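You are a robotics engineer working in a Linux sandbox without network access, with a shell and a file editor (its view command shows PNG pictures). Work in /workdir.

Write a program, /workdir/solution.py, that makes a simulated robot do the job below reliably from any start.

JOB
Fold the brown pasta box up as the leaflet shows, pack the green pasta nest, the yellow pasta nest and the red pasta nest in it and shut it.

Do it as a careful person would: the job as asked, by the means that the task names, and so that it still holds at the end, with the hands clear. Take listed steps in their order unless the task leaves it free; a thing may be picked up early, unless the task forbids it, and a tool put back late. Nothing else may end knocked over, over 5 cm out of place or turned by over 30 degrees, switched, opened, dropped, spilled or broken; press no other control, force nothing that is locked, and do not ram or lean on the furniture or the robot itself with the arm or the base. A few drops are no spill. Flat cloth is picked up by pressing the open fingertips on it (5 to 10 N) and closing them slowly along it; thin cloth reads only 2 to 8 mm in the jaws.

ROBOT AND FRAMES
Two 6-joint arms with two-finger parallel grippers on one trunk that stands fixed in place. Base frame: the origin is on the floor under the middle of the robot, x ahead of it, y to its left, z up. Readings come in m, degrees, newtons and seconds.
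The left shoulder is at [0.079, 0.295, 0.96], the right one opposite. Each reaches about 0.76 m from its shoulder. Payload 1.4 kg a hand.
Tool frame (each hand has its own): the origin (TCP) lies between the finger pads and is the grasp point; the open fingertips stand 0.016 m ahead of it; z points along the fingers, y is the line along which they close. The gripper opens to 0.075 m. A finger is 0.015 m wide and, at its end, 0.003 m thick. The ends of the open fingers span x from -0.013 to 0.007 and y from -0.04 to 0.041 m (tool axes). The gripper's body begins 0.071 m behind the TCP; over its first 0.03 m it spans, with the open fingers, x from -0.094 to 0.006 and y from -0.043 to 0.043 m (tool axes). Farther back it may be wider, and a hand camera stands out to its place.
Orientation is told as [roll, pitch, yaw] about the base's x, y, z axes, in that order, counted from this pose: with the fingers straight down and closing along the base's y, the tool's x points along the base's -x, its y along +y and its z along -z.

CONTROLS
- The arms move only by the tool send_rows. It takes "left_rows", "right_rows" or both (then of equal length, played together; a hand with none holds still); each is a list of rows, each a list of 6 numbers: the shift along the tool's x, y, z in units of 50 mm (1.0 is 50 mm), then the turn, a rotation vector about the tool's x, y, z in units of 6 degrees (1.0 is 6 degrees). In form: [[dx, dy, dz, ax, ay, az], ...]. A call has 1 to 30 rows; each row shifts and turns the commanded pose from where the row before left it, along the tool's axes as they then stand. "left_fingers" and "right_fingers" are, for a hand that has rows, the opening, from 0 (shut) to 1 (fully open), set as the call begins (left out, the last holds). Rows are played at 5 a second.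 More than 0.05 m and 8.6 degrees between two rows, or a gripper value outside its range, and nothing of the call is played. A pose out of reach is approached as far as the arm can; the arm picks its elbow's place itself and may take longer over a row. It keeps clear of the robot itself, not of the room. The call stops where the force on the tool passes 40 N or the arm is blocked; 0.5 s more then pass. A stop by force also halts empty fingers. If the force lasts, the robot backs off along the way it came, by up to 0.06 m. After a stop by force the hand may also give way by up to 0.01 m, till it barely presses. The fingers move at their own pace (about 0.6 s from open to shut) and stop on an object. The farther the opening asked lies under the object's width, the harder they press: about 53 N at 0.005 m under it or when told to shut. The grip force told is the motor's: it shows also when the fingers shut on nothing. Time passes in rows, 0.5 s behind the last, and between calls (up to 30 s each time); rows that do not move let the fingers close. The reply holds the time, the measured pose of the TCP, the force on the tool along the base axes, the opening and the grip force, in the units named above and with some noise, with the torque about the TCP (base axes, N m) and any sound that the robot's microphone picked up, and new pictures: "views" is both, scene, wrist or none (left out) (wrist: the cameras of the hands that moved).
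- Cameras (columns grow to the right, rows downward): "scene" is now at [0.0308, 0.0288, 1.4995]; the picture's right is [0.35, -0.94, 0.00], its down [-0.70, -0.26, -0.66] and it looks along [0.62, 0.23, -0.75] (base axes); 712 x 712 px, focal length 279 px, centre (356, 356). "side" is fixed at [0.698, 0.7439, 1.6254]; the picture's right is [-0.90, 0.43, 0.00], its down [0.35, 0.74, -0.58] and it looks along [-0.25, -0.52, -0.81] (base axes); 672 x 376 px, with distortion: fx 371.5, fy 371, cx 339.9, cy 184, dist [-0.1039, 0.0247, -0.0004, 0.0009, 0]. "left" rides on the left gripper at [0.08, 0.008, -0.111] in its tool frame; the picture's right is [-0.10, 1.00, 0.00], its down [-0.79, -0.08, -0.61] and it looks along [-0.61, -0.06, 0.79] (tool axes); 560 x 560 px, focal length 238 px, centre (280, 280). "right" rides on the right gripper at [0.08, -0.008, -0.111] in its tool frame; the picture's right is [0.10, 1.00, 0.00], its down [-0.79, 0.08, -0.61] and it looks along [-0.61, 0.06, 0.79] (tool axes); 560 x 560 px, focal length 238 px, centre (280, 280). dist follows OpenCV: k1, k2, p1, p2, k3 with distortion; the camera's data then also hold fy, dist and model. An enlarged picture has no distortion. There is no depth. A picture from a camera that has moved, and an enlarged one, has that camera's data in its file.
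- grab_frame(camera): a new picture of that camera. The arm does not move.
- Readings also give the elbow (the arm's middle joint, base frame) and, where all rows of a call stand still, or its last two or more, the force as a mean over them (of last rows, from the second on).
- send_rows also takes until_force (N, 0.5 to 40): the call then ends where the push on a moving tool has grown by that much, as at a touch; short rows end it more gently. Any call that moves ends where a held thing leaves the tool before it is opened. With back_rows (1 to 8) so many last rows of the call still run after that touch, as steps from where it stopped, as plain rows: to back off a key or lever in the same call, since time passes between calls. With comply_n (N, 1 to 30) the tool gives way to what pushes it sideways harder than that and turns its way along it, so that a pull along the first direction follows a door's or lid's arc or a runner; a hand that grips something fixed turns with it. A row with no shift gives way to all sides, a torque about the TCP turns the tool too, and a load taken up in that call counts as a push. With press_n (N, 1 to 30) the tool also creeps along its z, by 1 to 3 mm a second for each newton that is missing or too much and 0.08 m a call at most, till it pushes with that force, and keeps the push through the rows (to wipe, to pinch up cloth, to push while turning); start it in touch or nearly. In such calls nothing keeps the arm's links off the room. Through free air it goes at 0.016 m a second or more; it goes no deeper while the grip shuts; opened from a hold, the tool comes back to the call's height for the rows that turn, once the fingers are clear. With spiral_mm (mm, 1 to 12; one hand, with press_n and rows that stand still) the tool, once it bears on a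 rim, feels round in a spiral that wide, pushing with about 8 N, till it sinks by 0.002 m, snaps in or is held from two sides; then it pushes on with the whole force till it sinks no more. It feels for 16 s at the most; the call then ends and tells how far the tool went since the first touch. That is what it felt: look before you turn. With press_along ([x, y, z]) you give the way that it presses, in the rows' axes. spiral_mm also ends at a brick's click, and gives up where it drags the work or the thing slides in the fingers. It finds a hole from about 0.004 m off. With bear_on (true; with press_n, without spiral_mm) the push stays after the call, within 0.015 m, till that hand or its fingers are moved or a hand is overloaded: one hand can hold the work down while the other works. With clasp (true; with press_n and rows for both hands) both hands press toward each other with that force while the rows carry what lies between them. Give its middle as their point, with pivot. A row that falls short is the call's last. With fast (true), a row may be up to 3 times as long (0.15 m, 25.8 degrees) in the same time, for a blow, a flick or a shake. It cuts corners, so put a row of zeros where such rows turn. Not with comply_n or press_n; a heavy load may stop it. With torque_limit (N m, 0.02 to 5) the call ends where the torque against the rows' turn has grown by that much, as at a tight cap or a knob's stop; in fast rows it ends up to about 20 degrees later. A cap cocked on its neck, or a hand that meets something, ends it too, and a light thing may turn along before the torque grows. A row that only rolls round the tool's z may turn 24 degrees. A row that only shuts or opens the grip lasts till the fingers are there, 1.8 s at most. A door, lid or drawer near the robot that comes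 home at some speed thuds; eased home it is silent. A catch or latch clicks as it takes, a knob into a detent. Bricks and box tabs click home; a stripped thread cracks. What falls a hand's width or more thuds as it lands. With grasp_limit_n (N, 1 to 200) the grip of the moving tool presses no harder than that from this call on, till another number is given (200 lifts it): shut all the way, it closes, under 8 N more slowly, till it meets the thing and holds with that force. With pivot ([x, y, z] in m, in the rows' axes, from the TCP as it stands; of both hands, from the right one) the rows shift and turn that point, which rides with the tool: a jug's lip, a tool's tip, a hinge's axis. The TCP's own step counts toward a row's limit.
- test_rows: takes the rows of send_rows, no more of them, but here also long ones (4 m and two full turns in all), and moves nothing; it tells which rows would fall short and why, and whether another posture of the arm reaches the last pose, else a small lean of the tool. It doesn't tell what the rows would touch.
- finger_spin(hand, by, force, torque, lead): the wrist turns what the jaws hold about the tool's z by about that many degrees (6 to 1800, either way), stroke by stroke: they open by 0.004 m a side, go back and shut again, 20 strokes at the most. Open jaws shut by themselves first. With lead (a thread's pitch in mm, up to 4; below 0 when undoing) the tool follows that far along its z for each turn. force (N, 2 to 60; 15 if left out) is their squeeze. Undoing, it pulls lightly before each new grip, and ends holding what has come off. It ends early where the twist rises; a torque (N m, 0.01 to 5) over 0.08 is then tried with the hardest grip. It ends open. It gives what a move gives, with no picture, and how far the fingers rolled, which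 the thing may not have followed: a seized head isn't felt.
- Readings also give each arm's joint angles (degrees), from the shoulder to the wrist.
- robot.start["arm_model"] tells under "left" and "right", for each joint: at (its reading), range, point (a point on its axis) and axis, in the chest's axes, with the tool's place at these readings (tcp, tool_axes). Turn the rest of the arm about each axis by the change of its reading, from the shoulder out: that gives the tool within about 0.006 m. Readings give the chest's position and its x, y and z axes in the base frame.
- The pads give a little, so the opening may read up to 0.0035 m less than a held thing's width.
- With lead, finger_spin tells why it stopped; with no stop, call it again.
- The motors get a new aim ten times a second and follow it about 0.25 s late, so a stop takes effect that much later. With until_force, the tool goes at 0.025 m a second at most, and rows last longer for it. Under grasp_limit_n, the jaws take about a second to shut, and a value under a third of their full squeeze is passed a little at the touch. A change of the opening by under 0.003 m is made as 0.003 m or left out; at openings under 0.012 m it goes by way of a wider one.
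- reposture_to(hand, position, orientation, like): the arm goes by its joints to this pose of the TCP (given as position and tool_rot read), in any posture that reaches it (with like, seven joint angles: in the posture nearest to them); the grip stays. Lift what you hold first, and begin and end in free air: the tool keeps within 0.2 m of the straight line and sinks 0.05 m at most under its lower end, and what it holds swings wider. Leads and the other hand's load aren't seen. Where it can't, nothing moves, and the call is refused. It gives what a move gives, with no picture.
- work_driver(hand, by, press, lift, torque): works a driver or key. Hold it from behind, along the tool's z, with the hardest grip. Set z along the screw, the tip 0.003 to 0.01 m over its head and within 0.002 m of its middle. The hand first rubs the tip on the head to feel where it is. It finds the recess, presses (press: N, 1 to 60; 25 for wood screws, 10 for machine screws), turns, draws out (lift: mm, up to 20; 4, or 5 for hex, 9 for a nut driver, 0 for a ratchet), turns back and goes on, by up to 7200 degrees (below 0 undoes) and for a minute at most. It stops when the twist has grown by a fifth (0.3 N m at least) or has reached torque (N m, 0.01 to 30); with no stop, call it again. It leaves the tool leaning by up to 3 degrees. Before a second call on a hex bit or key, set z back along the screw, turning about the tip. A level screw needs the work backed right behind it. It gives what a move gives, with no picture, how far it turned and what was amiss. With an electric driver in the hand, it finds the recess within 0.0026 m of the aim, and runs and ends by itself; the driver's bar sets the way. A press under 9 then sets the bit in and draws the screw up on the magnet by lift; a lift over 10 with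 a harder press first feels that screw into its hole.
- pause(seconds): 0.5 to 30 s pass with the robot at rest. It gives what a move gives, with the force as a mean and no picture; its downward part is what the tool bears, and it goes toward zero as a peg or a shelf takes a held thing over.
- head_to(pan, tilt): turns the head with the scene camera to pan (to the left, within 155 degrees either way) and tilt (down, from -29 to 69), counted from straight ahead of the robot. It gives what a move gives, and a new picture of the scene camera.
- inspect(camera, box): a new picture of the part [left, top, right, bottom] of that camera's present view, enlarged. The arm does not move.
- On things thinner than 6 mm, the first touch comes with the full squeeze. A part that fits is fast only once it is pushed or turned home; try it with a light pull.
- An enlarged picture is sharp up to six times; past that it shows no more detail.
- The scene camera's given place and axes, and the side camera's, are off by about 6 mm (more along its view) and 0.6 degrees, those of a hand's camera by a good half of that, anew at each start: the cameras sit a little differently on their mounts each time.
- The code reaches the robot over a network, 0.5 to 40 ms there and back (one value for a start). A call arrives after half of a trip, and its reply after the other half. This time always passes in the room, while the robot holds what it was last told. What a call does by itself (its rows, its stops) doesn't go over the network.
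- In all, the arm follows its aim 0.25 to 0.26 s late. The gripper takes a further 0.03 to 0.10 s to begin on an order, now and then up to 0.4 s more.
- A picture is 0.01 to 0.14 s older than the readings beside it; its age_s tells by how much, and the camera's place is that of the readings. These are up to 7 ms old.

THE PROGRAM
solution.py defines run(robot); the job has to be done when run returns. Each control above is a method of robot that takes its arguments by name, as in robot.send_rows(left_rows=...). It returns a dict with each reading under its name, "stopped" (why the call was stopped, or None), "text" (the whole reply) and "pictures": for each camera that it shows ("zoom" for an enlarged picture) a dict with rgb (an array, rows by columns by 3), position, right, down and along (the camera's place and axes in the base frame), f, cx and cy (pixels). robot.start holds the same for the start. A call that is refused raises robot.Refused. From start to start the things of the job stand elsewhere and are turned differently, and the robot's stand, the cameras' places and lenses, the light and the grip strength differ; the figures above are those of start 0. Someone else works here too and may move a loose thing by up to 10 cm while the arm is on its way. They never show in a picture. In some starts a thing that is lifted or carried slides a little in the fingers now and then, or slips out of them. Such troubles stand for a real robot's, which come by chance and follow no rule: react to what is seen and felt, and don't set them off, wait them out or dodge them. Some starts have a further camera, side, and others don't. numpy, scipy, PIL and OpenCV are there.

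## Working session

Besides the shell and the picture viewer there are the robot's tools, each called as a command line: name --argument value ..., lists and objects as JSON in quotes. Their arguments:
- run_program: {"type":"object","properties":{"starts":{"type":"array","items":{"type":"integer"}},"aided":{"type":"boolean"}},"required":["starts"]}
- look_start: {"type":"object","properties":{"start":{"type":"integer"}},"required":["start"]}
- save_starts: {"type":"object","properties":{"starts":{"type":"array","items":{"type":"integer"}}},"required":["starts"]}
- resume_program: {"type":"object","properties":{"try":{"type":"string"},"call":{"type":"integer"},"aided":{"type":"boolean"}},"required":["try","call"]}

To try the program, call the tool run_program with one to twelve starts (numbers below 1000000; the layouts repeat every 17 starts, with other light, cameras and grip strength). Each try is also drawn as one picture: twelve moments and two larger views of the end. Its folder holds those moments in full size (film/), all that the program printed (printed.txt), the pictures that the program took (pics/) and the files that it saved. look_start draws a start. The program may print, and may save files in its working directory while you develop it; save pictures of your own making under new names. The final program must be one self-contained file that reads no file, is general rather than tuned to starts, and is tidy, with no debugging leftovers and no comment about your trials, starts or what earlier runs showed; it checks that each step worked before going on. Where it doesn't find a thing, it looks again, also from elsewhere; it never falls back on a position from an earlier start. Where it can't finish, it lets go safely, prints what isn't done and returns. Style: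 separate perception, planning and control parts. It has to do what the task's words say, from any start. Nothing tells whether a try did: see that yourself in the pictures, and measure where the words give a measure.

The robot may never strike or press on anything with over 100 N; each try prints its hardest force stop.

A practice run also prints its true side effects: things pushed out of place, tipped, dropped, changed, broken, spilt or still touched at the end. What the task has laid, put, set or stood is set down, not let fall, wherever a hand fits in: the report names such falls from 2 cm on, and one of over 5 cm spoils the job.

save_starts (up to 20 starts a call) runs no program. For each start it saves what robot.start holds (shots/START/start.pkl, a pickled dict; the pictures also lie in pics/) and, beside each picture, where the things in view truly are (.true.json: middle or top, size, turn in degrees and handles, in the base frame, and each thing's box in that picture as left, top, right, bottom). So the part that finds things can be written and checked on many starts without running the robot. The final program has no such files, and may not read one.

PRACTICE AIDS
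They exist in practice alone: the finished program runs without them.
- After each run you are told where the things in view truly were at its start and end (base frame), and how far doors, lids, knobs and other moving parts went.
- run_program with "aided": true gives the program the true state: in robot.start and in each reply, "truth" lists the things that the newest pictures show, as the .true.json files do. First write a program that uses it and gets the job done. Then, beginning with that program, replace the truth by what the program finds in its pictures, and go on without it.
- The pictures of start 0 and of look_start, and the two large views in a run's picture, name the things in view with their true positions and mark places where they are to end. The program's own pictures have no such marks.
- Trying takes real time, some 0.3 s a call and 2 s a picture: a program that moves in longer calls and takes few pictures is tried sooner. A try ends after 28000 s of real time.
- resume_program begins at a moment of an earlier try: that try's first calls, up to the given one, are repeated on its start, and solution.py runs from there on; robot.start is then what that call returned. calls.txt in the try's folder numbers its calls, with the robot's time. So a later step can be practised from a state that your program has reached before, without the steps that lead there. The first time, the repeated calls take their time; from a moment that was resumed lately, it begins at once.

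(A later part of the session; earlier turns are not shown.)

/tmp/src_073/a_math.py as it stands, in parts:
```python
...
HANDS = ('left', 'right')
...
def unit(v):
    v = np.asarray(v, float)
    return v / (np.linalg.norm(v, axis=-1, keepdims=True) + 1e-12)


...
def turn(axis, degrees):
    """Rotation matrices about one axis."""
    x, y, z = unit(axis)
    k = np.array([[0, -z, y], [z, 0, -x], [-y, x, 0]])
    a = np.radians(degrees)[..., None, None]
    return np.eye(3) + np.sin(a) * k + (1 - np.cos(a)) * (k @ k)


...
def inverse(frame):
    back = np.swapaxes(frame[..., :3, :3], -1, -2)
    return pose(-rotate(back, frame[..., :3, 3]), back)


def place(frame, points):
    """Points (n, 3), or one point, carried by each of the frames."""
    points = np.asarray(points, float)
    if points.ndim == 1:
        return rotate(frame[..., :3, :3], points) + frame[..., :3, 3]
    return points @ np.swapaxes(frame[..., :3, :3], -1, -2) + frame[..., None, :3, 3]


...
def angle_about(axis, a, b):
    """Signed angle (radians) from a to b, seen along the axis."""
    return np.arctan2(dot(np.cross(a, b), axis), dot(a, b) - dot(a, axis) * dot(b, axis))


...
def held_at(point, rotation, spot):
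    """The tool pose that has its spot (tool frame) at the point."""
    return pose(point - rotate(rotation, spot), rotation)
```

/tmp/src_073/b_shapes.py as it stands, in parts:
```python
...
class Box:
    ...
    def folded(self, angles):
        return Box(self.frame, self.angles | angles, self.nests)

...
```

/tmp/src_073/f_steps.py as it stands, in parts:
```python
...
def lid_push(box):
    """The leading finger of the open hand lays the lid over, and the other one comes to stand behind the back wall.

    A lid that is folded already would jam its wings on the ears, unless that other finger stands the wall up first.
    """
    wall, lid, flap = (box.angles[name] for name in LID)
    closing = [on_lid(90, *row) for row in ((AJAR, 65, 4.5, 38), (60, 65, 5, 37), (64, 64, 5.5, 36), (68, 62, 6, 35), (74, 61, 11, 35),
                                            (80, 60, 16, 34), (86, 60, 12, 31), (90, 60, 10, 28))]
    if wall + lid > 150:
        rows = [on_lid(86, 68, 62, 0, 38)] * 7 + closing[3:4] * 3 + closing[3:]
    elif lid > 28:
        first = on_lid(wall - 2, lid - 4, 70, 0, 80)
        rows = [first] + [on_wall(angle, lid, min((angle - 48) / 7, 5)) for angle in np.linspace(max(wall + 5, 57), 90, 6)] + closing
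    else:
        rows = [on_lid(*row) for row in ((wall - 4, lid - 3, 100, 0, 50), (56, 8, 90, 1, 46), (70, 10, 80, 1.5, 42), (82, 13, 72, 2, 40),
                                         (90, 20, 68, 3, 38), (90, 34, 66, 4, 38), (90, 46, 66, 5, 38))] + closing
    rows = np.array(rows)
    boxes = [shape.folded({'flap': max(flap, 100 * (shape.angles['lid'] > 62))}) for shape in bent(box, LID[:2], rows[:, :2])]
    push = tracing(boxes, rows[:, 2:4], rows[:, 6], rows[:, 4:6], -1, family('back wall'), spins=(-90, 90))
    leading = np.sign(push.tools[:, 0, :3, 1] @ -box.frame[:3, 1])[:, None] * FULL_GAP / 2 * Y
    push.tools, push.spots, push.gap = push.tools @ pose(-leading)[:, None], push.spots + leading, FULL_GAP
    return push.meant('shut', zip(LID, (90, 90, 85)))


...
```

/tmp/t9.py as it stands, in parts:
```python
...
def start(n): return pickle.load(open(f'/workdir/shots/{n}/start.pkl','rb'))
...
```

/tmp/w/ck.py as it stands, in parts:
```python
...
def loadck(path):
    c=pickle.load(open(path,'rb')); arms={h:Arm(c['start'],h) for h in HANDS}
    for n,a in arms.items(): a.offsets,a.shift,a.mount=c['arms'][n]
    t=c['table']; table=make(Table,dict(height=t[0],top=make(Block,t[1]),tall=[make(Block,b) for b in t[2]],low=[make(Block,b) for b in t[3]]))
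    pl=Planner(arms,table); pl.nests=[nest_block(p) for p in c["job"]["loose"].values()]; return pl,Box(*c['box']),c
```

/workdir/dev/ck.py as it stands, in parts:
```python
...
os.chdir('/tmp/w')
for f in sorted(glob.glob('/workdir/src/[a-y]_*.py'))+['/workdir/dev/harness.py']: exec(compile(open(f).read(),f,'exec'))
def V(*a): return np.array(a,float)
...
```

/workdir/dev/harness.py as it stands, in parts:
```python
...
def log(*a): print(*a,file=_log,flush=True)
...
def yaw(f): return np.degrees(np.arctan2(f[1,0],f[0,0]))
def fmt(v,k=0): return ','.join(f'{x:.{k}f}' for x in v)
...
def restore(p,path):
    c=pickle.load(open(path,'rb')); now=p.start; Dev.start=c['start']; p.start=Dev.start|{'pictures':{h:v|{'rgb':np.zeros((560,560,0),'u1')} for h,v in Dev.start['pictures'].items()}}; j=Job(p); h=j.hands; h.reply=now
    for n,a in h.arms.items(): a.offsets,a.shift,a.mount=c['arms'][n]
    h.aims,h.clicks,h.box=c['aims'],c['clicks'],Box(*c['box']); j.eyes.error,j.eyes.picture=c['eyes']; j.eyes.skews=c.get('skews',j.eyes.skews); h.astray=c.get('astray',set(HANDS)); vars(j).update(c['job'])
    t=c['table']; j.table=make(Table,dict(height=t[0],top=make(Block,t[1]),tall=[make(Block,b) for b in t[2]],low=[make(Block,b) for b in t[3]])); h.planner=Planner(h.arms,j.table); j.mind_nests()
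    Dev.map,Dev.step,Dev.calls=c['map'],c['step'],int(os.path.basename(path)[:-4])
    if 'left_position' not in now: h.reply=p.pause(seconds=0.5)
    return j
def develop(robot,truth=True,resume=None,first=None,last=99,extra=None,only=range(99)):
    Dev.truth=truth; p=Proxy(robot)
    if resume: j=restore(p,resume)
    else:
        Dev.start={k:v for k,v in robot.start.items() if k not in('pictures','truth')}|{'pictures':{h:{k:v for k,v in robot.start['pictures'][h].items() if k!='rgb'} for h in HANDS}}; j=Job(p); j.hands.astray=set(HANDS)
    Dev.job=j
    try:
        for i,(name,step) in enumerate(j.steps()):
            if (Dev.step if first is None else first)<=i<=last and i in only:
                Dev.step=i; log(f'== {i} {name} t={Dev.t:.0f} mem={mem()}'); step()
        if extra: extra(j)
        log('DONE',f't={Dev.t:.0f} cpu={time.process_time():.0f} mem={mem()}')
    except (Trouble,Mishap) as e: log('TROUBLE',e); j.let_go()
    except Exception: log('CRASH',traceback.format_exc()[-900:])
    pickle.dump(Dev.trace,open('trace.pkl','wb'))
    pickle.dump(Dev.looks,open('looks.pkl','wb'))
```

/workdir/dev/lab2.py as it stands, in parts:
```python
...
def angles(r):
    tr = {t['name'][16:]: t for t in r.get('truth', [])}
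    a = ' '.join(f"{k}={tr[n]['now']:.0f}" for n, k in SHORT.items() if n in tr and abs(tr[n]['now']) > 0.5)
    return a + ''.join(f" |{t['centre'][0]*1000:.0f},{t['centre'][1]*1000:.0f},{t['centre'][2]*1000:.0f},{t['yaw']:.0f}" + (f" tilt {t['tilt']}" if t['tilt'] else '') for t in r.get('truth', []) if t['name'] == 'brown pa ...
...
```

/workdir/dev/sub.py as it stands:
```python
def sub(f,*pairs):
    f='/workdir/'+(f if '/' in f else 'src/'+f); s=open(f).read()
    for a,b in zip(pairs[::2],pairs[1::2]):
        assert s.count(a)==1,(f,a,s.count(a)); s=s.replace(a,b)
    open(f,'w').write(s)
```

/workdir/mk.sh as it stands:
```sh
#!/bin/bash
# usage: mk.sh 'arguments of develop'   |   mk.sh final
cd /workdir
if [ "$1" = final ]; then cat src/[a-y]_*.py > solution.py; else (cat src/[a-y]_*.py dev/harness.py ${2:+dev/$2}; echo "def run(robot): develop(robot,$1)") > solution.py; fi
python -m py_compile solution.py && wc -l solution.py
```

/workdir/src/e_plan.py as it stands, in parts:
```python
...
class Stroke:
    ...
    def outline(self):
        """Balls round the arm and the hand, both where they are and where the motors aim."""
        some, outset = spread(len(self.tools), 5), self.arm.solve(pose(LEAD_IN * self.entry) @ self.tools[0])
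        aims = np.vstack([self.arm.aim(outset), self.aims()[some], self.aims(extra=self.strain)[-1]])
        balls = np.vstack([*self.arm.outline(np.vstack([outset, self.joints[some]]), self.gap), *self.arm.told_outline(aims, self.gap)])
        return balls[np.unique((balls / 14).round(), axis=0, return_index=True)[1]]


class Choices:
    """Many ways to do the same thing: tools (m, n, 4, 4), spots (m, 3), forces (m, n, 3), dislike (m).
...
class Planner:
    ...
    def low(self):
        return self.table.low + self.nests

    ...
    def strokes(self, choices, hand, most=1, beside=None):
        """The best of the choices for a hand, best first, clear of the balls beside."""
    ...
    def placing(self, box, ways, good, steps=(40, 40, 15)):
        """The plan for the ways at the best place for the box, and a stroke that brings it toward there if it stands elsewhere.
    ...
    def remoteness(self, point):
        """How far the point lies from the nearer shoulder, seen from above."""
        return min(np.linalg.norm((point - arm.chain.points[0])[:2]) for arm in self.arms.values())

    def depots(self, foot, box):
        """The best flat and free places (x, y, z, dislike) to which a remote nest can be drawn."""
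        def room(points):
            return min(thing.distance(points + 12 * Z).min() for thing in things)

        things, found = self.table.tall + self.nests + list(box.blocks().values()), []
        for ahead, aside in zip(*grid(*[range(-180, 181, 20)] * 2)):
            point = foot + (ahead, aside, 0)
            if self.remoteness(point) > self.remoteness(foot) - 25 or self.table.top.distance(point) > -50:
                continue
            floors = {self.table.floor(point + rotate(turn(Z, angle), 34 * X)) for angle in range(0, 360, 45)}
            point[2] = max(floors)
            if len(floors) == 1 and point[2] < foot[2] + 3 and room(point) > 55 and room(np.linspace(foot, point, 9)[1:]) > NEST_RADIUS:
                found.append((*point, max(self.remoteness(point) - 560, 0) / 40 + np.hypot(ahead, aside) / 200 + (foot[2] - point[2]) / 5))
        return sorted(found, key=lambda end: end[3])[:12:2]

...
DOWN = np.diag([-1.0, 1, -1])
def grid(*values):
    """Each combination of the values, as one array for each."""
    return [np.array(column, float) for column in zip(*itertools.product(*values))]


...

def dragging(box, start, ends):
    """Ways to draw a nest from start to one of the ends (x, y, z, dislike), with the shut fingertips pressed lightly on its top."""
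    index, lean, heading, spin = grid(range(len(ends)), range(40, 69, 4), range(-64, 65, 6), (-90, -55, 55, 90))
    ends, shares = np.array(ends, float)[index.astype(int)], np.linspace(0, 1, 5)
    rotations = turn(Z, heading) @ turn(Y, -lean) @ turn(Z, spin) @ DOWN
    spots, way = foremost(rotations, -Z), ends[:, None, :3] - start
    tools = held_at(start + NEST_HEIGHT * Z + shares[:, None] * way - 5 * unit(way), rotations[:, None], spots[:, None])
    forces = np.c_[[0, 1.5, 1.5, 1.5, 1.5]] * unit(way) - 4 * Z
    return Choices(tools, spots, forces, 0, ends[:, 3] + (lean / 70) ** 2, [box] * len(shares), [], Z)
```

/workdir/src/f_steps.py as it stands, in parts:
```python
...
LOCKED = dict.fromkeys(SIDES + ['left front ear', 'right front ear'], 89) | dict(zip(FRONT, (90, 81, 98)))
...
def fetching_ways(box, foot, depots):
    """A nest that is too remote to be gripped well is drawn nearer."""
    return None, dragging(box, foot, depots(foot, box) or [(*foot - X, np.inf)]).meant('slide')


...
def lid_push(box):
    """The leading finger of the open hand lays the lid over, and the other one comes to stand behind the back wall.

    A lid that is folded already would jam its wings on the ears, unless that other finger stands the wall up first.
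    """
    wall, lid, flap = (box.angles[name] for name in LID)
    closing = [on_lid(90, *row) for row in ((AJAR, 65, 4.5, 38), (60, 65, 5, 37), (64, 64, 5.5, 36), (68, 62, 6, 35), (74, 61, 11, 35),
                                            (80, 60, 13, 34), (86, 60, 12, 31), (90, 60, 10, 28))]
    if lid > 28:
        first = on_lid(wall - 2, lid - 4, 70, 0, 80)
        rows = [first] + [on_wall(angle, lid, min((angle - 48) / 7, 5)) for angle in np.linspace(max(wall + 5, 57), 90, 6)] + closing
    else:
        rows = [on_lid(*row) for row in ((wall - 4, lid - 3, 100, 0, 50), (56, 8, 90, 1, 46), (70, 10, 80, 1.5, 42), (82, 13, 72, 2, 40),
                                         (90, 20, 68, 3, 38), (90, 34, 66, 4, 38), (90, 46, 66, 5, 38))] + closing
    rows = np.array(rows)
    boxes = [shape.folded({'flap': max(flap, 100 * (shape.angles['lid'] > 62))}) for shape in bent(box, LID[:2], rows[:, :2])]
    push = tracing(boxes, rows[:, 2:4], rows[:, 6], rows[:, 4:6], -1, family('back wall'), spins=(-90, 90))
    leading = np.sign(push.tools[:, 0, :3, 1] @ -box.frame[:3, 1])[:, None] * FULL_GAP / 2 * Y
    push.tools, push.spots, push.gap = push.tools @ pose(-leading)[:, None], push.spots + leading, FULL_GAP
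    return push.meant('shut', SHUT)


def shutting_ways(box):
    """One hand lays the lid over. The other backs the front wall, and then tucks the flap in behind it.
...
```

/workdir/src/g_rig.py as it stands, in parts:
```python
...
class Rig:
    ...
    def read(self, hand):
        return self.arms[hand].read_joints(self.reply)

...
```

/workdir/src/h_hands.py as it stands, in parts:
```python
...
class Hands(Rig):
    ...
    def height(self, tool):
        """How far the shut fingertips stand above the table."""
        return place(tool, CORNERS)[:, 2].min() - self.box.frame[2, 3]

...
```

```bash
cd /workdir; cat > /tmp/ed2.py <<'EOF'
exec(open('/workdir/dev/sub.py').read())
sub('f_steps.py',"(80, 60, 13, 34)","(80, 60, 16, 34)")
EOF
python /tmp/ed2.py
python - <<'EOF'
s=open('/workdir/dev/harness.py').read()
s=s.replace("""    if resume: j=restore(p,resume)
""","""    if isinstance(resume,str) and not resume.startswith('/'):
        def off(r):
            run,call=r.split(':'); ls=open(f'/workdir/runs/{run}/calls.txt').read().split('\\n'); return min(abs(float(l.split()[1])-robot.start['t']) for l in ls if l.split()[:1]==[call]) if 't' in robot.start else 0
        run,call=min(resume.split(),key=off).split(':'); resume=f'/workdir/runs/{run}/ck/{call}.pkl'; log('resume',resume,robot.start.get('t'),list(robot.start)[:6])
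    if resume: j=restore(p,resume)
""")
open('/workdir/dev/harness.py','w').write(s)
EOF
cat > /tmp/t_shut.py <<'EOF'
exec(open('/workdir/dev/ck.py').read())
import time
for run,call in [('073_start31',612),('073_start31',589),('073_start26',513),('073_start38',541),('073_start34',573),('073_start33',506),('073_start1',548),('073_start5',487),('073_start8',475),('073_start31',649)]:
    pl,box,c=loadck(f'/workdir/runs/{run}/ck/{call}.pkl'); t=time.time()
    ways=pressing_home_ways if box.angles['back wall']+box.angles['lid']>150 else shutting_ways
    plan,move=pl.placing(box,ways,1.6)
    d=lambda k:f"{k.manner}:{k.hand[0]}{k.cost:.1f} z({fmt((k.boxes[0].frame[:3,:3].T@k.tools[-1,:3,2])*100)})"
    print(run,call,' '.join(map(d,plan)) if plan else None,'MOVE '+fmt(move.boxes[-1].frame[:2,3]-box.frame[:2,3])+f' {yaw(move.boxes[-1].frame)-yaw(box.frame):.0f}' if move else '',f'{time.time()-t:.0f}s',flush=True)
k=shutting_ways(loadck('/workdir/runs/073_start26/ck/513.pkl')[1])[2]
print(place(inverse(k.boxes[0].frame),place(k.tools[len(k.tools)//3],k.spots[len(k.tools)//3])))
EOF
mkdir -p /tmp/w; python /tmp/t_shut.py; grep -h -A3 '== 16' runs/073_start{34,33,1,5,8}/log.txt | grep PLAN | cut -c1-140
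```

```text
073_start31 612 shut:l0.6 z(59,-38,-71) hold:r0.2 z(21,63,-75) hold:r0.3 z(41,37,-83)  0s
073_start31 589 shut:l0.4 z(-0,-47,-88) hold:r0.4 z(41,59,-70) hold:r0.5 z(59,33,-74)  0s
073_start26 513 shut:l0.0 z(0,-47,-88) hold:r0.7 z(59,43,-69) hold:r0.5 z(59,33,-74)  0s
073_start38 541 shut:l0.0 z(0,-47,-88) hold:r0.8 z(59,43,-69) hold:r0.5 z(59,33,-74)  0s
073_start34 573 shut:l0.0 z(-0,-47,-88) hold:r0.6 z(41,48,-77) hold:r0.5 z(59,33,-74) MOVE 40,0 -15 1s
073_start33 506 shut:l0.5 z(-21,-46,-86) hold:r0.5 z(41,37,-83) hold:r0.5 z(59,33,-74) MOVE 0,0 -15 1s
073_start1 548 shut:l0.0 z(-0,-47,-88) hold:r0.3 z(41,59,-70) hold:r0.2 z(41,37,-83) MOVE -40,-0 -30 2s
073_start5 487 shut:l0.0 z(-0,-47,-88) hold:r0.4 z(41,37,-83) hold:r0.4 z(41,37,-83) MOVE 0,40 -15 1s
073_start8 475 shut:l0.1 z(21,-46,-86) hold:r0.1 z(0,64,-77) hold:r-0.1 z(0,41,-91)  0s
073_start31 649 slide:l0.0 z(-7,-6,-100)  0s
[[ -0.  -84.  102.1]
 [ -0.  -79.3  91.5]
 [ -0.  -72.   83.9]
 [ -0.  -62.8  79.1]
 [ -0.  -58.1  73.1]
 [ -0.  -58.8  65.1]
 [ -0.  -60.6  60.4]]
  PLAN lug:l0.2 z(16,0,-99)x(10,-0,2) 484,107 39
  PLAN lug:l0.0 z(16,0,-99)x(10,-0,2) 463,99 39
  PLAN lug:l0.2 z(0,0,-100)x(0,10,0) 460,73 32
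  PLAN lug:l0.2 z(0,-0,-100)x(0,10,0) 480,67 34
  PLAN shut:l0.2 z(21,-75,-63)x(-10,-2,-1) hold:r0.1 z(0,64,-77)x(-10,0,0) hold:r0.1 z(21,9,-97)x(-10,-2,-2)
```

```bash
cd /workdir; cat > /tmp/ed3.py <<'EOF'
exec(open('/workdir/dev/sub.py').read())
s=open('/workdir/src/e_plan.py').read()
i=s.index('def dragging(')
s=s[:i]+'''def raking(box, start, ends):
    """Ways to push a nest from start to one of the ends (x, y, z, dislike), with the shut fingers slanting down behind it.

    They lie either across its way, with their straight edge ahead, or along it, over the nest's top.
    """
    # the fingers' heading from the way and their spin, how far behind the nest's middle and how high they begin
    stances = np.array([(90, 90, 43, 19), (-90, -90, 43, 19), (180, 90, 34, 27), (180, -90, 34, 27)])
    index, stance, lean, veer = grid(range(len(ends)), range(len(stances)), range(40, 69, 4), (-14, -7, 0, 7, 14))
    ends, (heading, spin, behind, height) = np.array(ends, float)[index.astype(int)], stances[stance.astype(int)].T
    way, shares = ends[:, :3] - start, np.linspace(0, 1, 5)
    rotations = turn(Z, np.degrees(np.arctan2(way[:, 1], way[:, 0])) + heading + veer) @ turn(Y, -lean) @ turn(Z, spin) @ DOWN
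    first = start - behind[:, None] * unit(way * [1, 1, 0]) + height[:, None] * Z
    tools = held_at(first[:, None] + shares[:, None] * (way + 8 * unit(way))[:, None], rotations[:, None], 2 * Z)
    return Choices(tools, 2 * Z, np.zeros(3), 0, ends[:, 3] + (lean / 80) ** 2 + (veer / 18) ** 2, [box] * len(shares), [], Z)
'''
open('/workdir/src/e_plan.py','w').write(s)
sub('e_plan.py','return sorted(found, key=lambda end: end[3])[:12:2]',
'''best = {round(np.arctan2(*(end[:2] - foot[:2])) / 0.2): end for end in sorted(found, key=lambda end: -end[3])}
        return list(best.values())''',
'"""The best flat and free places (x, y, z, dislike) to which a remote nest can be drawn."""',
'"""For each direction, the best flat and free place (x, y, z, dislike) to which a remote nest can be pushed."""')
sub('f_steps.py','dragging(box, foot','raking(box, foot','is drawn nearer','is raked nearer')
EOF
python /tmp/ed3.py
cat > /tmp/t_rake.py <<'EOF'
exec(open('/workdir/dev/ck.py').read())
import time,re
for run in sys.argv[1:]:
    run,call=run.split(':')
    pl,box,c=loadck(f'/workdir/runs/{run}/ck/{call}.pkl'); t=time.time(); loose=c['job']['loose']; foot=loose['red']; pl.nests=[]
    box=box.folded(LOCKED|{'left back ear':90,'right back ear':90,'back wall':42,'lid':6,'flap':52,'left wing':90,'right wing':90})
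    b=pl.table.low[0]; print(run,'box',fmt(box.frame[:2,3]),round(yaw(box.frame)),'foot',fmt(foot),'remote',round(pl.remoteness(foot)),'board',[fmt(p[:2]) for p in place(b.frame,np.c_[b.outline,0*b.outline[:,0]])][:8])
    for it in range(4):
        p=pl.plan(box,functools.partial(packing_ways,foot=foot))
        if pl.remoteness(foot)<600 or p and p[0].cost<2.5: print('   carry',p and round(p[0].cost,1),round(pl.remoteness(foot))); break
        D=pl.depots(foot,box); ch=fetching_ways(box,foot,pl.depots)[1]
        ks=sorted((s for h in HANDS for s in pl.strokes(ch,h,3)),key=lambda s:s.cost)
        print('  ',len(D),'depots',f'{time.time()-t:.0f}s')
        for k in ks[:3]:
            w=k.points[-1]-k.points[0]; z=k.tools[0,:3,2]; print(f"     {k.hand} {k.cost:.1f} way {fmt(w)} lean {np.degrees(np.arccos(-z[2])):.0f} rel {np.degrees(angle_about(Z,w,z)):.0f} x {fmt(k.tools[0,:3,0],1)}")
        if not ks: break
        w=ks[0].points[-1]-ks[0].points[0]; foot=foot+w-8*unit(w)
EOF
for r in 070_start16 070_start7 071_start0 070_start13; do echo $r $(grep NESTS runs/$r/log.txt | cut -c9-14 | tr '\n' ' '); done
```

```text
070_start16 #42 ye #452 y #466 r
070_start7 #41 re #473 r #487 r #499 r #513 r #538 r
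071_start0 #42 ye #497 r #510 r #521 r #541 r #550 r #559 r #568 r #577 r #586 r
070_start13 #42 re #457 r #471 r #485 r #499 r
```

```bash
cd /workdir; python /tmp/t_rake.py 070_start16:466 070_start7:499 071_start0:521 073_start34:508 070_start13:485; grep NESTS runs/070_start7/log.txt | cut -c1-150
```

```text
070_start16 box 492,113 59 foot 721,10,756 remote 722 board ['801,20', '726,86', '711,86', '534,-106', '525,-133', '531,-151', '564,-181', '624,-202']
   16 depots 0s
     left 4.2 way -43,-107,0 lean 60 rel 97 x -0.3,-1.0,-0.0
     left 4.2 way -43,-107,0 lean 60 rel 90 x -0.4,-0.9,-0.0
     left 4.2 way -43,-107,0 lean 64 rel 90 x -0.4,-0.9,-0.0
   12 depots 1s
     right 0.9 way -108,-22,0 lean 44 rel 180 x -0.2,1.0,-0.0
     right 0.9 way -108,-22,0 lean 48 rel 180 x -0.2,1.0,-0.0
     right 0.9 way -107,-43,0 lean 48 rel 180 x 0.4,-0.9,-0.0
   carry None 555
070_start7 box 518,113 58 foot 704,-30,758 remote 698 board ['777,-16', '699,44', '687,44', '627,-7', '513,-175', '588,-250', '621,-250', '771,-49']
   12 depots 0s
     right 1.7 way -126,-105,0 lean 60 rel 180 x 0.6,-0.8,-0.0
     right 1.7 way -126,-105,0 lean 64 rel 180 x 0.6,-0.8,-0.0
     right 1.9 way -126,-105,0 lean 68 rel 180 x 0.6,-0.8,-0.0
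   carry None 551
071_start0 box 484,54 45 foot 724,15,758 remote 723 board ['783,11', '720,83', '702,83', '516,-55', '492,-109', '495,-121', '534,-169', '579,-187']
   17 depots 0s
     left 4.9 way -23,-68,0 lean 56 rel 90 x -0.3,-0.9,-0.0
     left 5.0 way -23,-68,0 lean 56 rel 97 x -0.2,-1.0,-0.0
     left 5.1 way -23,-68,0 lean 60 rel 90 x -0.3,-0.9,-0.0
   13 depots 1s
     right 1.4 way -148,-21,0 lean 60 rel 180 x -0.1,1.0,-0.0
     right 1.5 way -148,-21,0 lean 56 rel 180 x -0.1,1.0,-0.0
     right 1.5 way -127,-84,0 lean 60 rel 180 x 0.6,-0.8,-0.0
   carry 0.4 556
073_start34 box 483,107 54 foot 700,1,757 remote 706 board ['786,5', '720,80', '684,74', '627,38', '507,-67', '492,-100', '501,-136', '522,-163']
   16 depots 0s
     left 2.2 way -105,-147,0 lean 60 rel 97 x -0.5,-0.9,-0.0
     left 2.2 way -105,-147,0 lean 64 rel 97 x -0.5,-0.9,-0.0
     left 2.3 way -105,-147,0 lean 60 rel 104 x -0.4,-0.9,-0.0
   carry None 563
070_start13 box 474,128 50 foot 554,-29,756 remote 564 board ['768,56', '702,122', '669,122', '501,-49', '492,-76', '498,-103', '567,-157', '582,-157']
   carry 0.3 564
  NESTS #41 red 701,-31,758 err -1,0,0; yellow 648,-103,758 err -0,1,0; green 596,-176,758 err 0,0,0;
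  NESTS #473 red 701,-31,758 err -1,0,0; yellow 648,-103,758 err -0,1,0; green -50,-17 err -2,-1,-0;
  NESTS #487 red 701,-31,758 err -1,0,0; yellow -1,39 err -1,1,-0; green -50,-17 err -2,-1,-0;
  NESTS #499 red 704,-30,758 err -0,0,0; yellow -1,39 err -1,1,-0; green -50,-17 err -2,-1,-0;
  NESTS #513 red 604,-168,758 err -1,0,0; yellow -1,39 err -1,1,-0; green -50,-17 err -2,-1,-0;
  NESTS #538 red 45,-16 err -1,1,-0; yellow -3,39 err -1,1,-0; green -50,-17 err -1,-1,-0;
```

```bash
cd /workdir; ./mk.sh 'truth=False,resume="073_start34:508 070_start16:466 070_start7:499 073_start31:612 073_start26:513"'; for r in 073_start34:508 070_start16:466 070_start7:499 073_start31:612 073_start26:513; do grep "^${r#*:} " runs/${r%:*}/calls.txt; done
```

```text
2568 solution.py
508 1137.6 s inspect
466 1034.4 s inspect
499 1111.0 s inspect
612 1355.5 s inspect
513 1102.3 s inspect
```

resume_program --try "073_start34" --call 508 --aided true

```text
start 34: the program ran to its end; ended at 1274 s after 79 calls; force stops 0; side effects: none; picture: runs/076_start34/film.png
truly, at the start (base frame, m): brown pasta box middle [0.428, 0.175, 0.751], turned 45.0 degrees; green pasta nest middle [0.567, -0.109, 0.771], turned -49.0 degrees; brown pasta box inside top [0.426, 0.176, 0.753], turned 45.0 degrees; yellow pasta nest middle [0.636, -0.05, 0.771], turned 1.0 degrees; red pasta nest middle [0.704, 0.008, 0.771], turned 51.0 degrees; brown pasta box back wall middle [0.356, 0.246, 0.751], turned to -0.0 degrees (shut 90.0, open 0.0); brown pasta box left back ear middle [0.275, 0.164, 0.751], turned to 0.0 degrees (shut 90.0, open 0.0); brown pasta box lid middle [0.289, 0.314, 0.751], turned to 0.0 degrees (shut 90.0, open 0.0); brown pasta box left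 side middle [0.346, 0.093, 0.751], turned to 0.0 degrees (shut 90.0, open 0.0); brown pasta box left lid wing middle [0.212, 0.241, 0.751], turned to 0.0 degrees (shut 90.0, open 0.0); brown pasta box right back ear middle [0.438, 0.327, 0.751], turned to 0.0 degrees (shut 90.0, open 0.0); brown pasta box right lid wing middle [0.361, 0.39, 0.751], turned to 0.0 degrees (shut 90.0, open 0.0); brown pasta box right side middle [0.509, 0.257, 0.751], turned to 0.0 degrees (shut 90.0, open 0.0); brown pasta box lid flap middle [0.224, 0.378, 0.751], turned to 0.0 degrees (shut 90.0, open 0.0); brown pasta box front wall middle [0.499, 0.104, 0.751], turned to -0.0 degrees (shut 90.0, open 0.0); brown pasta box left front ear middle [0.418, 0.021, 0.751], turned to -0.0 degrees (shut 90.0, open 0.0)
truly, at the end (base frame, m): brown pasta box middle [0.479, 0.117, 0.751], turned 39.0 degrees; green pasta nest middle [0.452, 0.073, 0.765], turned -72.0 degrees; brown pasta box inside top [0.478, 0.118, 0.753], turned 39.0 degrees; yellow pasta nest middle [0.457, 0.148, 0.765], turned -2.0 degrees; red pasta nest middle [0.527, 0.134, 0.765], turned 32.0 degrees; box leaflet middle [0.534, 0.576, 0.883], turned -62.0 degrees; brown pasta box back wall middle [0.43, 0.177, 0.776], turned to 87.7 degrees (shut 90.0, open 0.0); brown pasta box right back ear middle [0.483, 0.214, 0.775], turned to 90.9 degrees (shut 90.0, open 0.0); brown pasta box lid middle [0.475, 0.122, 0.796], turned to 94.9 degrees (shut 90.0, open 0.0); brown pasta box right lid wing middle [0.544, 0.176, 0.778], turned to 88.1 degrees (shut 90.0, open 0.0); brown pasta box right side middle [0.55, 0.174, 0.776], turned to 90.1 degrees (shut 90.0, open 0.0); brown pasta box left lid wing middle [0.409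, 0.066, 0.778], turned to 91.5 degrees (shut 90.0, open 0.0); brown pasta box left side middle [0.408, 0.059, 0.776], turned to 89.7 degrees (shut 90.0, open 0.0)
truly, parts that move: brown pasta box back wall turns from 90 (shut) to 0 (open) degrees: -0 at the start, -0 to 90.7 on the way, 87.7 at the end; brown pasta box left back ear turns from 90 (shut) to 0 (open) degrees: 0 at the start, 0 to 93.3 on the way, 91 at the end; brown pasta box lid turns from 90 (shut) to 0 (open) degrees: 0 at the start, 0 to 95.1 on the way, 94.9 at the end; brown pasta box left side turns from 90 (shut) to 0 (open) degrees: 0 at the start, 0 to 89.7 on the way, 89.7 at the end; brown pasta box left lid wing turns from 90 (shut) to 0 (open) degrees: 0 at the start, 0 to 92.4 on the way, 91.5 at the end; brown pasta box right back ear turns from 90 (shut) to 0 (open) degrees: 0 at the start, 0 to 93.3 on the way, 90.9 at the end; brown pasta box right lid wing turns from 90 (shut) to 0 (open) degrees: 0 at the start, 0 to 88.6 on the way, 88.1 at the end; brown pasta box right side turns from 90 (shut) to 0 (open) degrees: 0 at the start, 0 to 90.1 on the way, 90.1 at the end
```

```bash
cd /workdir; cut -c1-150 runs/076_start34/log.txt | grep -v ' g75 | r .* || \(B=\|D=[0-4]\|$\)' | head -70
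```

```text
resume /workdir/runs/073_start34/ck/508.pkl 1137.6 ['stopped', 'text', 't', 'left_position', 'left_tool_rot', 'left_contact_force']
== 15 packing the red nest t=1138 mem=102
  PLAN slide:l2.2 z(12,-86,-50)x(-10,-1,-0) 483,107 54
     slide
    nest off [ 7.   1.  16.8]
     . 511 l -93,-235,21 F0,-2,-0 R3 || L=89 R=89 lf=90 lb=93 rb=92 F=90 T=81 I=98 B=42 D=7 P=51 lw=92 rw=89 @483,106,54
     . 512 l -91,-234,31 F1,9,3 R7 || 
  LOOK #516 t=1154 q=0.37 l7/0.35 r13/0.39 @483,107,54 err 0.1,0.2,-0.1 [P=-3] cpu 2: L=90 R=89 lf=89 rf=89 lb=93 rb=92 F=88 T=80 I=100 B=42 D=7 P=51 
  NESTS #518 red 610,-140,757 err -0,-1,0; yellow 2,40 err -1,1,-0; green -48,-15 err -1,1,-0;
  PLAN lug:l0.0 z(-0,-16,-99)x(-0,10,-2) 443,107 54
     lug
    check 0.32/0.37
     . 521 l 93,-6,-3 F-0,1,1 R2 g44 || 
     . 522 l 92,-6,-4 F-0,1,2 R2 g2 || R=90 @484,107,54
     . 523 l 91,-6,-4 F-1,1,3 R8 g2 || @447,108,54
     . 524 l 90,-4,-4 F-1,1,3 R1 g44 || 
     . 525 l 91,2,29 F-1,0,6 R2 g44 || 
  LOOK #529 t=1173 q=0.37 l5/0.33 r13/0.40 @447,109,54 err 0.1,1.2,-0.3 [] cpu 2: L=90 R=90 lf=89 rf=89 lb=93 rb=92 F=88 T=81 I=99 B=42 D=7 P=51 lw=92
  PLAN carry:r0.5 z(52,-21,-83)x(-8,3,-6)
     carry
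    nest off [ 3.   2.  16.8]
     . 532 r -104,-275,27 F3,-1,-5 R2 g75 || 
     . 533 r -104,-275,26 F2,-1,-4 R2 g50 || 
     . 534 r 46,-15,77 F-0,0,-1 R11 g50 || 
     . 535 r 49,-15,22 F3,-1,-7 R9 g50 || 
     . 536 r 45,-15,16 F2,-0,-3 R4 g63 || 
     . 537 r 49,-17,58 F1,-0,1 R8 g63 || 
  LOOK #541 t=1200 q=0.37 l4/0.29 r14/0.40 @447,109,54 err 0.2,1.1,-0.4 [] cpu 2: L=90 R=90 lf=89 rf=89 lb=93 rb=92 F=88 T=81 I=98 B=42 D=7 P=51 lw=92
  NESTS #543 red 48,-15 err -2,0,-0; yellow 3,39 err -1,1,-0; green -49,-16 err -1,-0,-0;
== 16 shutting the lid t=1200 mem=361
  PLAN lug:l0.2 z(16,0,-99)x(10,-0,2) 487,109 39
     lug
    check 0.31/0.37
     . 546 l 5,-71,-4 F0,0,1 R5 g44 || 
     . 547 l 5,-74,-5 F-1,1,2 R2 g9 || I=99 B=41 @445,110,54
     . 548 l 7,-74,-5 F-1,0,1 R9 g9 || @485,108,39
     . 549 l 7,-71,-8 F-2,1,4 R5 g44 || I=98
     . 550 l 2,-66,25 F-3,2,6 R3 g44 || 
  LOOK #554 t=1219 q=0.39 l8/0.34 r13/0.39 @486,108,39 err 0.2,-0.2,0.1 [] cpu 2: L=89 R=90 lf=89 rf=89 lb=93 rb=92 F=89 T=80 I=99 B=41 D=7 P=51 lw=92
  PLAN shut:l0.0 z(-0,-77,-64)x(-10,-0,0) hold:r0.6 z(59,52,-62)x(-8,4,-5) hold:r0.5 z(59,-0,-81)x(-8,-2,-6)
     shut
    check 0.36/0.39
     . 557 r -2,-77,33 F-2,-1,1 R9 || 
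     . 566 l -1,23,83 F-0,-0,-4 R4 g75 | r 1,-76,34 F-3,-0,1 R7 || D=59
    lid plan -84,114 seen -88,105 true -87,107 q=0.38
     . 569 l -0,24,82 F-0,2,-2 R2 g75 || 
     . 570 r -1,-85,103 F1,0,-1 R6 | l -0,24,82 F-0,2,-2 R0 g75 || 
     . 571 r 2,-80,96 F2,2,-3 R4 | l -0,24,83 F-0,1,-2 R2 g75 || B=90 P=65
     . 572 r 2,-70,82 F-1,3,0 R9 | l 1,24,83 F-0,-3,-3 R2 g75 || B=89 D=61 P=84 @485,108,39
     . 573 r 1,-62,80 F-0,4,0 R5 | l 1,24,84 F-0,-4,-4 R2 g75 || P=97
     . 574 r 1,-54,77 F-1,5,-0 R4 | l 1,21,84 F-0,-4,-4 R5 g75 || B=90 D=60 P=109
     . 575 r -0,-53,65 F-1,4,2 R5 | l 1,20,80 F-0,-4,-5 R6 g75 || B=89 D=66 P=111
     . 576 r -3,-57,56 F-1,3,3 R6 | l 1,18,77 F-0,-2,-4 R5 g75 || B=88 D=69 P=106
     . 577 r -3,-60,55 F-0,2,2 R8 | l 0,17,77 F-0,-1,-4 R5 g75 || D=70 P=102 @485,109,39
     . 578 r -0,-63,57 F0,2,1 R5 | l 1,17,64 F-0,-1,-6 R6 g75 || lb=89 rb=89 B=86 D=83 P=92 rw=88 @484,111,39
     . 579 r -1,-61,57 F-0,0,2 R3 | l 3,16,50 F-0,2,-6 R5 g75 || lb=90 B=88 D=95 P=85 @482,113,39
     . 580 r 2,-90,65 F-1,-0,1 R11 || 
     . 581 l 3,14,50 F-2,-3,-17 R15 g75 || rb=90 B=91 D=92 P=88
     . 582 l 1,12,49 F-1,-1,-23 R27 g75 || lb=93 rb=93
     . 583 l 3,43,104 F-0,4,4 R4 g75 || lb=91 rb=91 B=88 D=95 P=85
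  LOOK #587 t=1273 q=0.42 l7/0.42 r13/0.37 @482,113,39 err -0.4,-0.2,-0.0 [] cpu 3: L=90 R=90 lf=89 rf=89 lb=91 rb=91 F=89 T=77 I=97 B=88 D=95 P=67 lw
DONE t=1273 cpu=18 mem=361
```

resume_program --try "073_start31" --call 612 --aided true

```text
start 31: the program ran to its end; ended at 1413 s after 33 calls; force stops 0; side effects: none; picture: runs/077_start31/film.png
truly, at the start (base frame, m): brown pasta box middle [0.286, 0.175, 0.751], turned 45.0 degrees; green pasta nest middle [0.429, -0.101, 0.771], turned -59.0 degrees; brown pasta box inside top [0.285, 0.176, 0.753], turned 45.0 degrees; yellow pasta nest middle [0.506, -0.055, 0.771], turned -9.0 degrees; red pasta nest middle [0.583, -0.009, 0.771], turned 41.0 degrees; brown pasta box left front ear middle [0.277, 0.021, 0.751], turned to -0.0 degrees (shut 90.0, open 0.0); brown pasta box back wall middle [0.215, 0.246, 0.751], turned to -0.0 degrees (shut 90.0, open 0.0); brown pasta box front wall middle [0.357, 0.104, 0.751], turned to -0.0 degrees (shut 90.0, open 0.0); brown pasta box left side middle [0.204, 0.093, 0.751], turned to 0.0 degrees (shut 90.0, open 0.0); brown pasta box right side middle [0.368, 0.257, 0.751], turned to 0.0 degrees (shut 90.0, open 0.0); brown pasta box wall top middle [0.377, 0.084, 0.751], turned to -0.0 degrees (shut 90.0, open 0.0); pasta board middle [0.506, -0.055, 0.754], turned -59.0 degrees; brown pasta box inner wall middle [0.396, 0.065, 0.751], turned to 0.0 degrees (shut 90.0, open 0.0); brown pasta box left back ear middle [0.134, 0.164, 0.751], turned to 0.0 degrees (shut 90.0, open 0.0); brown pasta box right back ear middle [0.297, 0.327, 0.751], turned to 0.0 degrees (shut 90.0, open 0.0); brown pasta box right front ear middle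 [0.44, 0.184, 0.751], turned to -0.0 degrees (shut 90.0, open 0.0)
truly, at the end (base frame, m): brown pasta box middle [0.46, 0.133, 0.751], turned 22.0 degrees; green pasta nest middle [0.511, 0.137, 0.765], turned -89.0 degrees; brown pasta box inside top [0.46, 0.135, 0.753], turned 22.0 degrees; yellow pasta nest middle [0.449, 0.171, 0.765], turned -18.0 degrees; red pasta nest middle [0.424, 0.099, 0.765], turned 13.0 degrees; box leaflet middle [0.381, 0.572, 0.883], turned -40.0 degrees; brown pasta box back wall middle [0.431, 0.205, 0.776], turned to 87.5 degrees (shut 90.0, open 0.0); brown pasta box left back ear middle [0.373, 0.177, 0.776], turned to 89.4 degrees (shut 90.0, open 0.0); brown pasta box right back ear middle [0.493, 0.226, 0.776], turned to 89.5 degrees (shut 90.0, open 0.0); brown pasta box lid middle [0.458, 0.14, 0.796], turned to 94.9 degrees (shut 90.0, open 0.0); brown pasta box left lid wing middle [0.378, 0.105, 0.778], turned to 91.6 degrees (shut 90.0, open 0.0); brown pasta box left side middle [0.375, 0.099, 0.776], turned to 89.7 degrees (shut 90.0, open 0.0); brown pasta box right lid wing middle [0.539, 0.171, 0.778], turned to 90.0 degrees (shut 90.0, open 0.0); brown pasta box right side middle [0.545, 0.168, 0.776], turned to 89.7 degrees (shut 90.0, open 0.0); brown pasta box wall top middle [0.488, 0.065, 0.8], turned to 80.7 degrees (shut 90.0, open 0.0)
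truly, parts that move: brown pasta box left front ear turns from 90 (shut) to 0 (open) degrees: -0 at the start, -3.6 to 138.4 on the way, 89.6 at the end; brown pasta box back wall turns from 90 (shut) to 0 (open) degrees: -0 at the start, -0.5 to 90.5 on the way, 87.5 at the end; brown pasta box front wall turns from 90 (shut) to 0 (open) degrees: -0 at the start, -0 to 94.4 on the way, 89.5 at the end; brown pasta box left side turns from 90 (shut) to 0 (open) degrees: 0 at the start, 0 to 136.3 on the way, 89.7 at the end; brown pasta box right side turns from 90 (shut) to 0 (open) degrees: 0 at the start, 0 to 137.4 on the way, 89.7 at the end; brown pasta box wall top turns from 90 (shut) to 0 (open) degrees: -0 at the start, -0 to 100 on the way, 80.7 at the end; brown pasta box inner wall turns from 90 (shut) to 0 (open) degrees: 0 at the start, -1.7 to 110 on the way, 98.3 at the end; brown pasta box left back ear turns from 90 (shut) to 0 (open) degrees: 0 at the start, -3.6 to 156.9 on the way, 89.4 at the end
```

resume_program --try "070_start16" --call 466 --aided true

```text
start 16: the program ran to its end; ended at 1193 s after 88 calls; force stops 0; side effects: none; picture: runs/078_start16/film.png
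truly, at the start (base frame, m): brown pasta box middle [0.428, 0.175, 0.751], turned 45.0 degrees; green pasta nest middle [0.596, -0.133, 0.771], turned -42.0 degrees; brown pasta box inside top [0.426, 0.176, 0.753], turned 45.0 degrees; yellow pasta nest middle [0.657, -0.066, 0.771], turned 8.0 degrees; red pasta nest middle [0.717, 0.001, 0.771], turned 58.0 degrees; brown pasta box left back ear middle [0.275, 0.164, 0.751], turned to 0.0 degrees (shut 90.0, open 0.0); brown pasta box left side middle [0.346, 0.093, 0.751], turned to 0.0 degrees (shut 90.0, open 0.0); brown pasta box back wall middle [0.356, 0.246, 0.751], turned to -0.0 degrees (shut 90.0, open 0.0); brown pasta box left lid wing middle [0.212, 0.241, 0.751], turned to 0.0 degrees (shut 90.0, open 0.0); brown pasta box left front ear middle [0.418, 0.021, 0.751], turned to -0.0 degrees (shut 90.0, open 0.0); brown pasta box lid middle [0.289, 0.314, 0.751], turned to 0.0 degrees (shut 90.0, open 0.0); brown pasta box front wall middle [0.499, 0.104, 0.751], turned to -0.0 degrees (shut 90.0, open 0.0); brown pasta box wall top middle [0.518, 0.084, 0.751], turned to -0.0 degrees (shut 90.0, open 0.0); brown pasta box right back ear middle [0.438, 0.327, 0.751], turned to 0.0 degrees (shut 90.0, open 0.0); brown pasta box right side middle [0.509, 0.257, 0.751], turned to 0.0 degrees (shut 90.0, open 0.0); brown pasta box inner wall middle [0.537, 0.065, 0.751], turned to 0.0 degrees (shut 90.0, open 0.0)
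truly, at the end (base frame, m): brown pasta box middle [0.487, 0.076, 0.751], turned 43.0 degrees; green pasta nest middle [0.465, 0.03, 0.765], turned -57.0 degrees; brown pasta box inside top [0.486, 0.077, 0.753], turned 43.0 degrees; yellow pasta nest middle [0.462, 0.102, 0.765], turned -7.0 degrees; red pasta nest middle [0.534, 0.093, 0.765], turned 41.0 degrees; box leaflet middle [0.523, 0.543, 0.883], turned -41.0 degrees; brown pasta box right back ear middle [0.484, 0.173, 0.776], turned to 90.4 degrees (shut 90.0, open 0.0); brown pasta box back wall middle [0.434, 0.133, 0.776], turned to 87.5 degrees (shut 90.0, open 0.0); brown pasta box left back ear middle [0.39, 0.085, 0.776], turned to 90.6 degrees (shut 90.0, open 0.0); brown pasta box lid middle [0.482, 0.081, 0.799], turned to 93.2 degrees (shut 90.0, open 0.0); brown pasta box right lid wing middle [0.548, 0.139, 0.78], turned to 88.2 degrees (shut 90.0, open 0.0); brown pasta box right side middle [0.554, 0.139, 0.776], turned to 89.8 degrees (shut 90.0, open 0.0)
truly, parts that move: brown pasta box left back ear turns from 90 (shut) to 0 (open) degrees: 0 at the start, -1.7 to 162 on the way, 90.6 at the end; brown pasta box left side turns from 90 (shut) to 0 (open) degrees: 0 at the start, 0 to 135.2 on the way, 89.1 at the end; brown pasta box back wall turns from 90 (shut) to 0 (open) degrees: -0 at the start, -0.2 to 90.7 on the way, 87.5 at the end; brown pasta box left lid wing turns from 90 (shut) to 0 (open) degrees: 0 at the start, 0 to 161.4 on the way, 93.3 at the end; brown pasta box left front ear turns from 90 (shut) to 0 (open) degrees: -0 at the start, -1.7 to 136.1 on the way, 89.6 at the end; brown pasta box lid turns from 90 (shut) to 0 (open) degrees: 0 at the start,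 0 to 95.1 on the way, 93.2 at the end; brown pasta box front wall turns from 90 (shut) to 0 (open) degrees: -0 at the start, -0 to 93.4 on the way, 89.5 at the end; brown pasta box wall top turns from 90 (shut) to 0 (open) degrees: -0 at the start, -0 to 100.5 on the way, 80.9 at the end
```

```bash
cd /workdir; sed -n '/lid plan/,$p' runs/077_start31/log.txt | cut -c1-140; echo; grep -E 'PLAN|NESTS|MISH|==' runs/078_start16/log.txt | cut -c1-120;  sed -n '/lid plan/,$p' runs/078_start16/log.txt | cut -c1-180
```

```text
    lid plan -84,115 seen -89,109 true -87,110 q=0.39
     . 627 l -4,23,84 F-0,-1,-4 R2 g75 || 
     . 628 r 1,-87,102 F-2,0,1 R10 | l -4,23,84 F-0,-1,-4 R3 g75 || 
     . 629 r -0,-84,92 F-2,2,1 R13 | l -4,22,84 F-1,-1,-2 R2 g75 || P=64 @459,133,22
     . 630 r 1,-76,83 F-1,4,0 R8 | l -4,22,84 F-0,-3,-3 R3 g75 || P=82
     . 631 r 0,-60,75 F-3,3,4 R8 | l -4,22,84 F1,-5,-5 R3 g75 || P=106
     . 632 r 0,-51,72 F-2,3,4 R6 | l -5,22,84 F3,-9,-9 R6 g75 || P=116 @460,132,21
     . 633 r 0,-52,68 F-1,3,2 R10 | l -5,20,82 F4,-10,-11 R5 g75 || D=60 P=115 @461,131,21
     . 634 r 0,-55,60 F-1,2,1 R9 | l -4,18,79 F1,-5,-8 R5 g75 || D=65 P=111 @461,130,21
     . 635 r -0,-55,58 F-2,1,2 R7 | l -4,18,79 F2,-6,-8 R5 g75 || D=66
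     . 636 r -1,-60,55 F-1,3,3 R11 | l -3,15,76 F1,-4,-13 R13 g75 || D=68 P=109 @462,129,21
     . 637 r 8,-59,64 F1,2,-1 R4 | l -4,16,50 F-1,-1,-10 R10 g75 || B=88 D=94 P=85 @450,134,22
     . 638 r 6,-94,65 F-1,-0,-1 R6 || rb=91
     . 639 l -4,13,50 F4,-2,-17 R11 g75 || lb=91 B=90 D=92 P=88 @456,132,22
     . 640 l -4,13,51 F3,-1,-25 R16 g75 || rb=90
     . 641 l -2,43,107 F-6,8,8 R4 g75 || lb=89 B=88 D=95 P=85
  LOOK #645 t=1412 q=0.43 l8/0.50 r19/0.33 @456,132,22 err 0.1,0.2,0.2 [] cpu 3: L=90 R=90 lf=89 rf=89 lb=89 rb=90 F=90 T=81 I=97 B=88 D=95 
DONE t=1412 cpu=7 mem=355

== 14 packing the yellow nest t=1034 mem=102
== 15 packing the red nest t=1034 mem=102
  PLAN slide:l4.2 z(24,-83,-50)x(-10,-3,-0) 492,113 59
  NESTS #476 red 692,-90,756 err -1,-1,0; yellow -0,37 err -1,1,-0; green -48,-17 err -1,-0,-0;
  PLAN slide:r1.0 z(65,-35,-67)x(-5,-9,-0) 492,113 59
  NESTS #486 red 601,-144,756 err -0,-1,0; green -47,-16 err -1,1,-0; yellow -0,37 err -1,0,-0;
  PLAN lug:l0.0 z(-0,-16,-99)x(-0,10,-2) 493,73 59
  PLAN carry:r0.7 z(41,-50,-77)x(-5,6,-6)
  NESTS #510 yellow -1,35 err 0,-1,-0; red 44,-20 err -1,-1,-0; green -48,-17 err -1,-0,-0;
== 16 shutting the lid t=1117 mem=362
  PLAN lug:l0.2 z(0,-0,-100)x(-0,10,0) 492,74 44
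  PLAN shut:l0.0 z(0,-77,-64)x(-10,-0,0) hold:r0.8 z(59,33,-74)x(-6,8,-1) hold:r0.5 z(59,0,-81)x(-8,-2,-6)
    lid plan -84,114 seen -87,113 true -85,115 q=0.37
     . 536 l 3,22,87 F-1,-5,-6 R4 g75 || D=57
     . 537 r -1,-86,100 F-0,0,1 R5 | l 3,22,87 F-1,-5,-6 R5 g75 || 
     . 538 r -1,-84,96 F3,3,-3 R4 | l 2,22,87 F-1,-3,-6 R3 g75 || P=57
     . 539 r -2,-71,83 F3,5,-1 R6 | l 2,23,87 F-1,-6,-7 R5 g75 || D=56 P=84 @497,77,45
     . 540 r -1,-55,77 F3,6,0 R3 | l 2,23,88 F-1,-6,-6 R6 g75 || D=55 P=108 @498,76,45
     . 541 r -2,-47,73 F2,5,0 R4 | l 1,24,87 F-1,-8,-9 R10 g75 || D=56 P=118 @499,76,45
     . 542 r -1,-47,66 F2,4,1 R7 | l 3,21,85 F-1,-8,-9 R9 g75 || D=59 P=119 @499,75,45
     . 543 r -1,-53,57 F2,4,0 R9 | l 3,19,81 F-1,-6,-9 R9 g75 || B=90 D=63 P=113
     . 544 r -1,-54,58 F2,4,1 R6 | l 3,19,81 F-1,-6,-9 R8 g75 || B=91 P=112
     . 545 r -0,-54,55 F1,3,2 R6 | l 4,19,70 F-0,-2,-10 R7 g75 || lb=90 rb=90 B=86 D=79 P=113 @499,74,44
     . 546 r 1,-60,58 F0,1,1 R3 | l 3,16,51 F-0,2,-8 R8 g75 || rb=89 B=88 D=95 P=84 @491,82,44
     . 547 r 4,-91,64 F0,-0,1 R7 || 
     . 548 l 4,13,51 F-2,-3,-16 R14 g75 || rb=90 B=90 D=92 P=88
     . 549 l 4,13,51 F-2,-2,-23 R25 g75 || lb=93 rb=93 B=91
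     . 550 l 4,42,110 F0,1,2 R6 g75 || lb=91 rb=90 B=88 D=93 P=86
  LOOK #554 t=1192 q=0.44 l7/0.42 r9/0.36 @491,82,44 err 0.4,-0.7,-0.2 [] cpu 3: L=92 R=90 lf=89 rf=89 lb=91 rb=90 F=90 T=76 I=97 B=88 D=93 P=65 lw=92 rw=88 stale L lf rf F T I P l
DONE t=1192 cpu=25 mem=384
```

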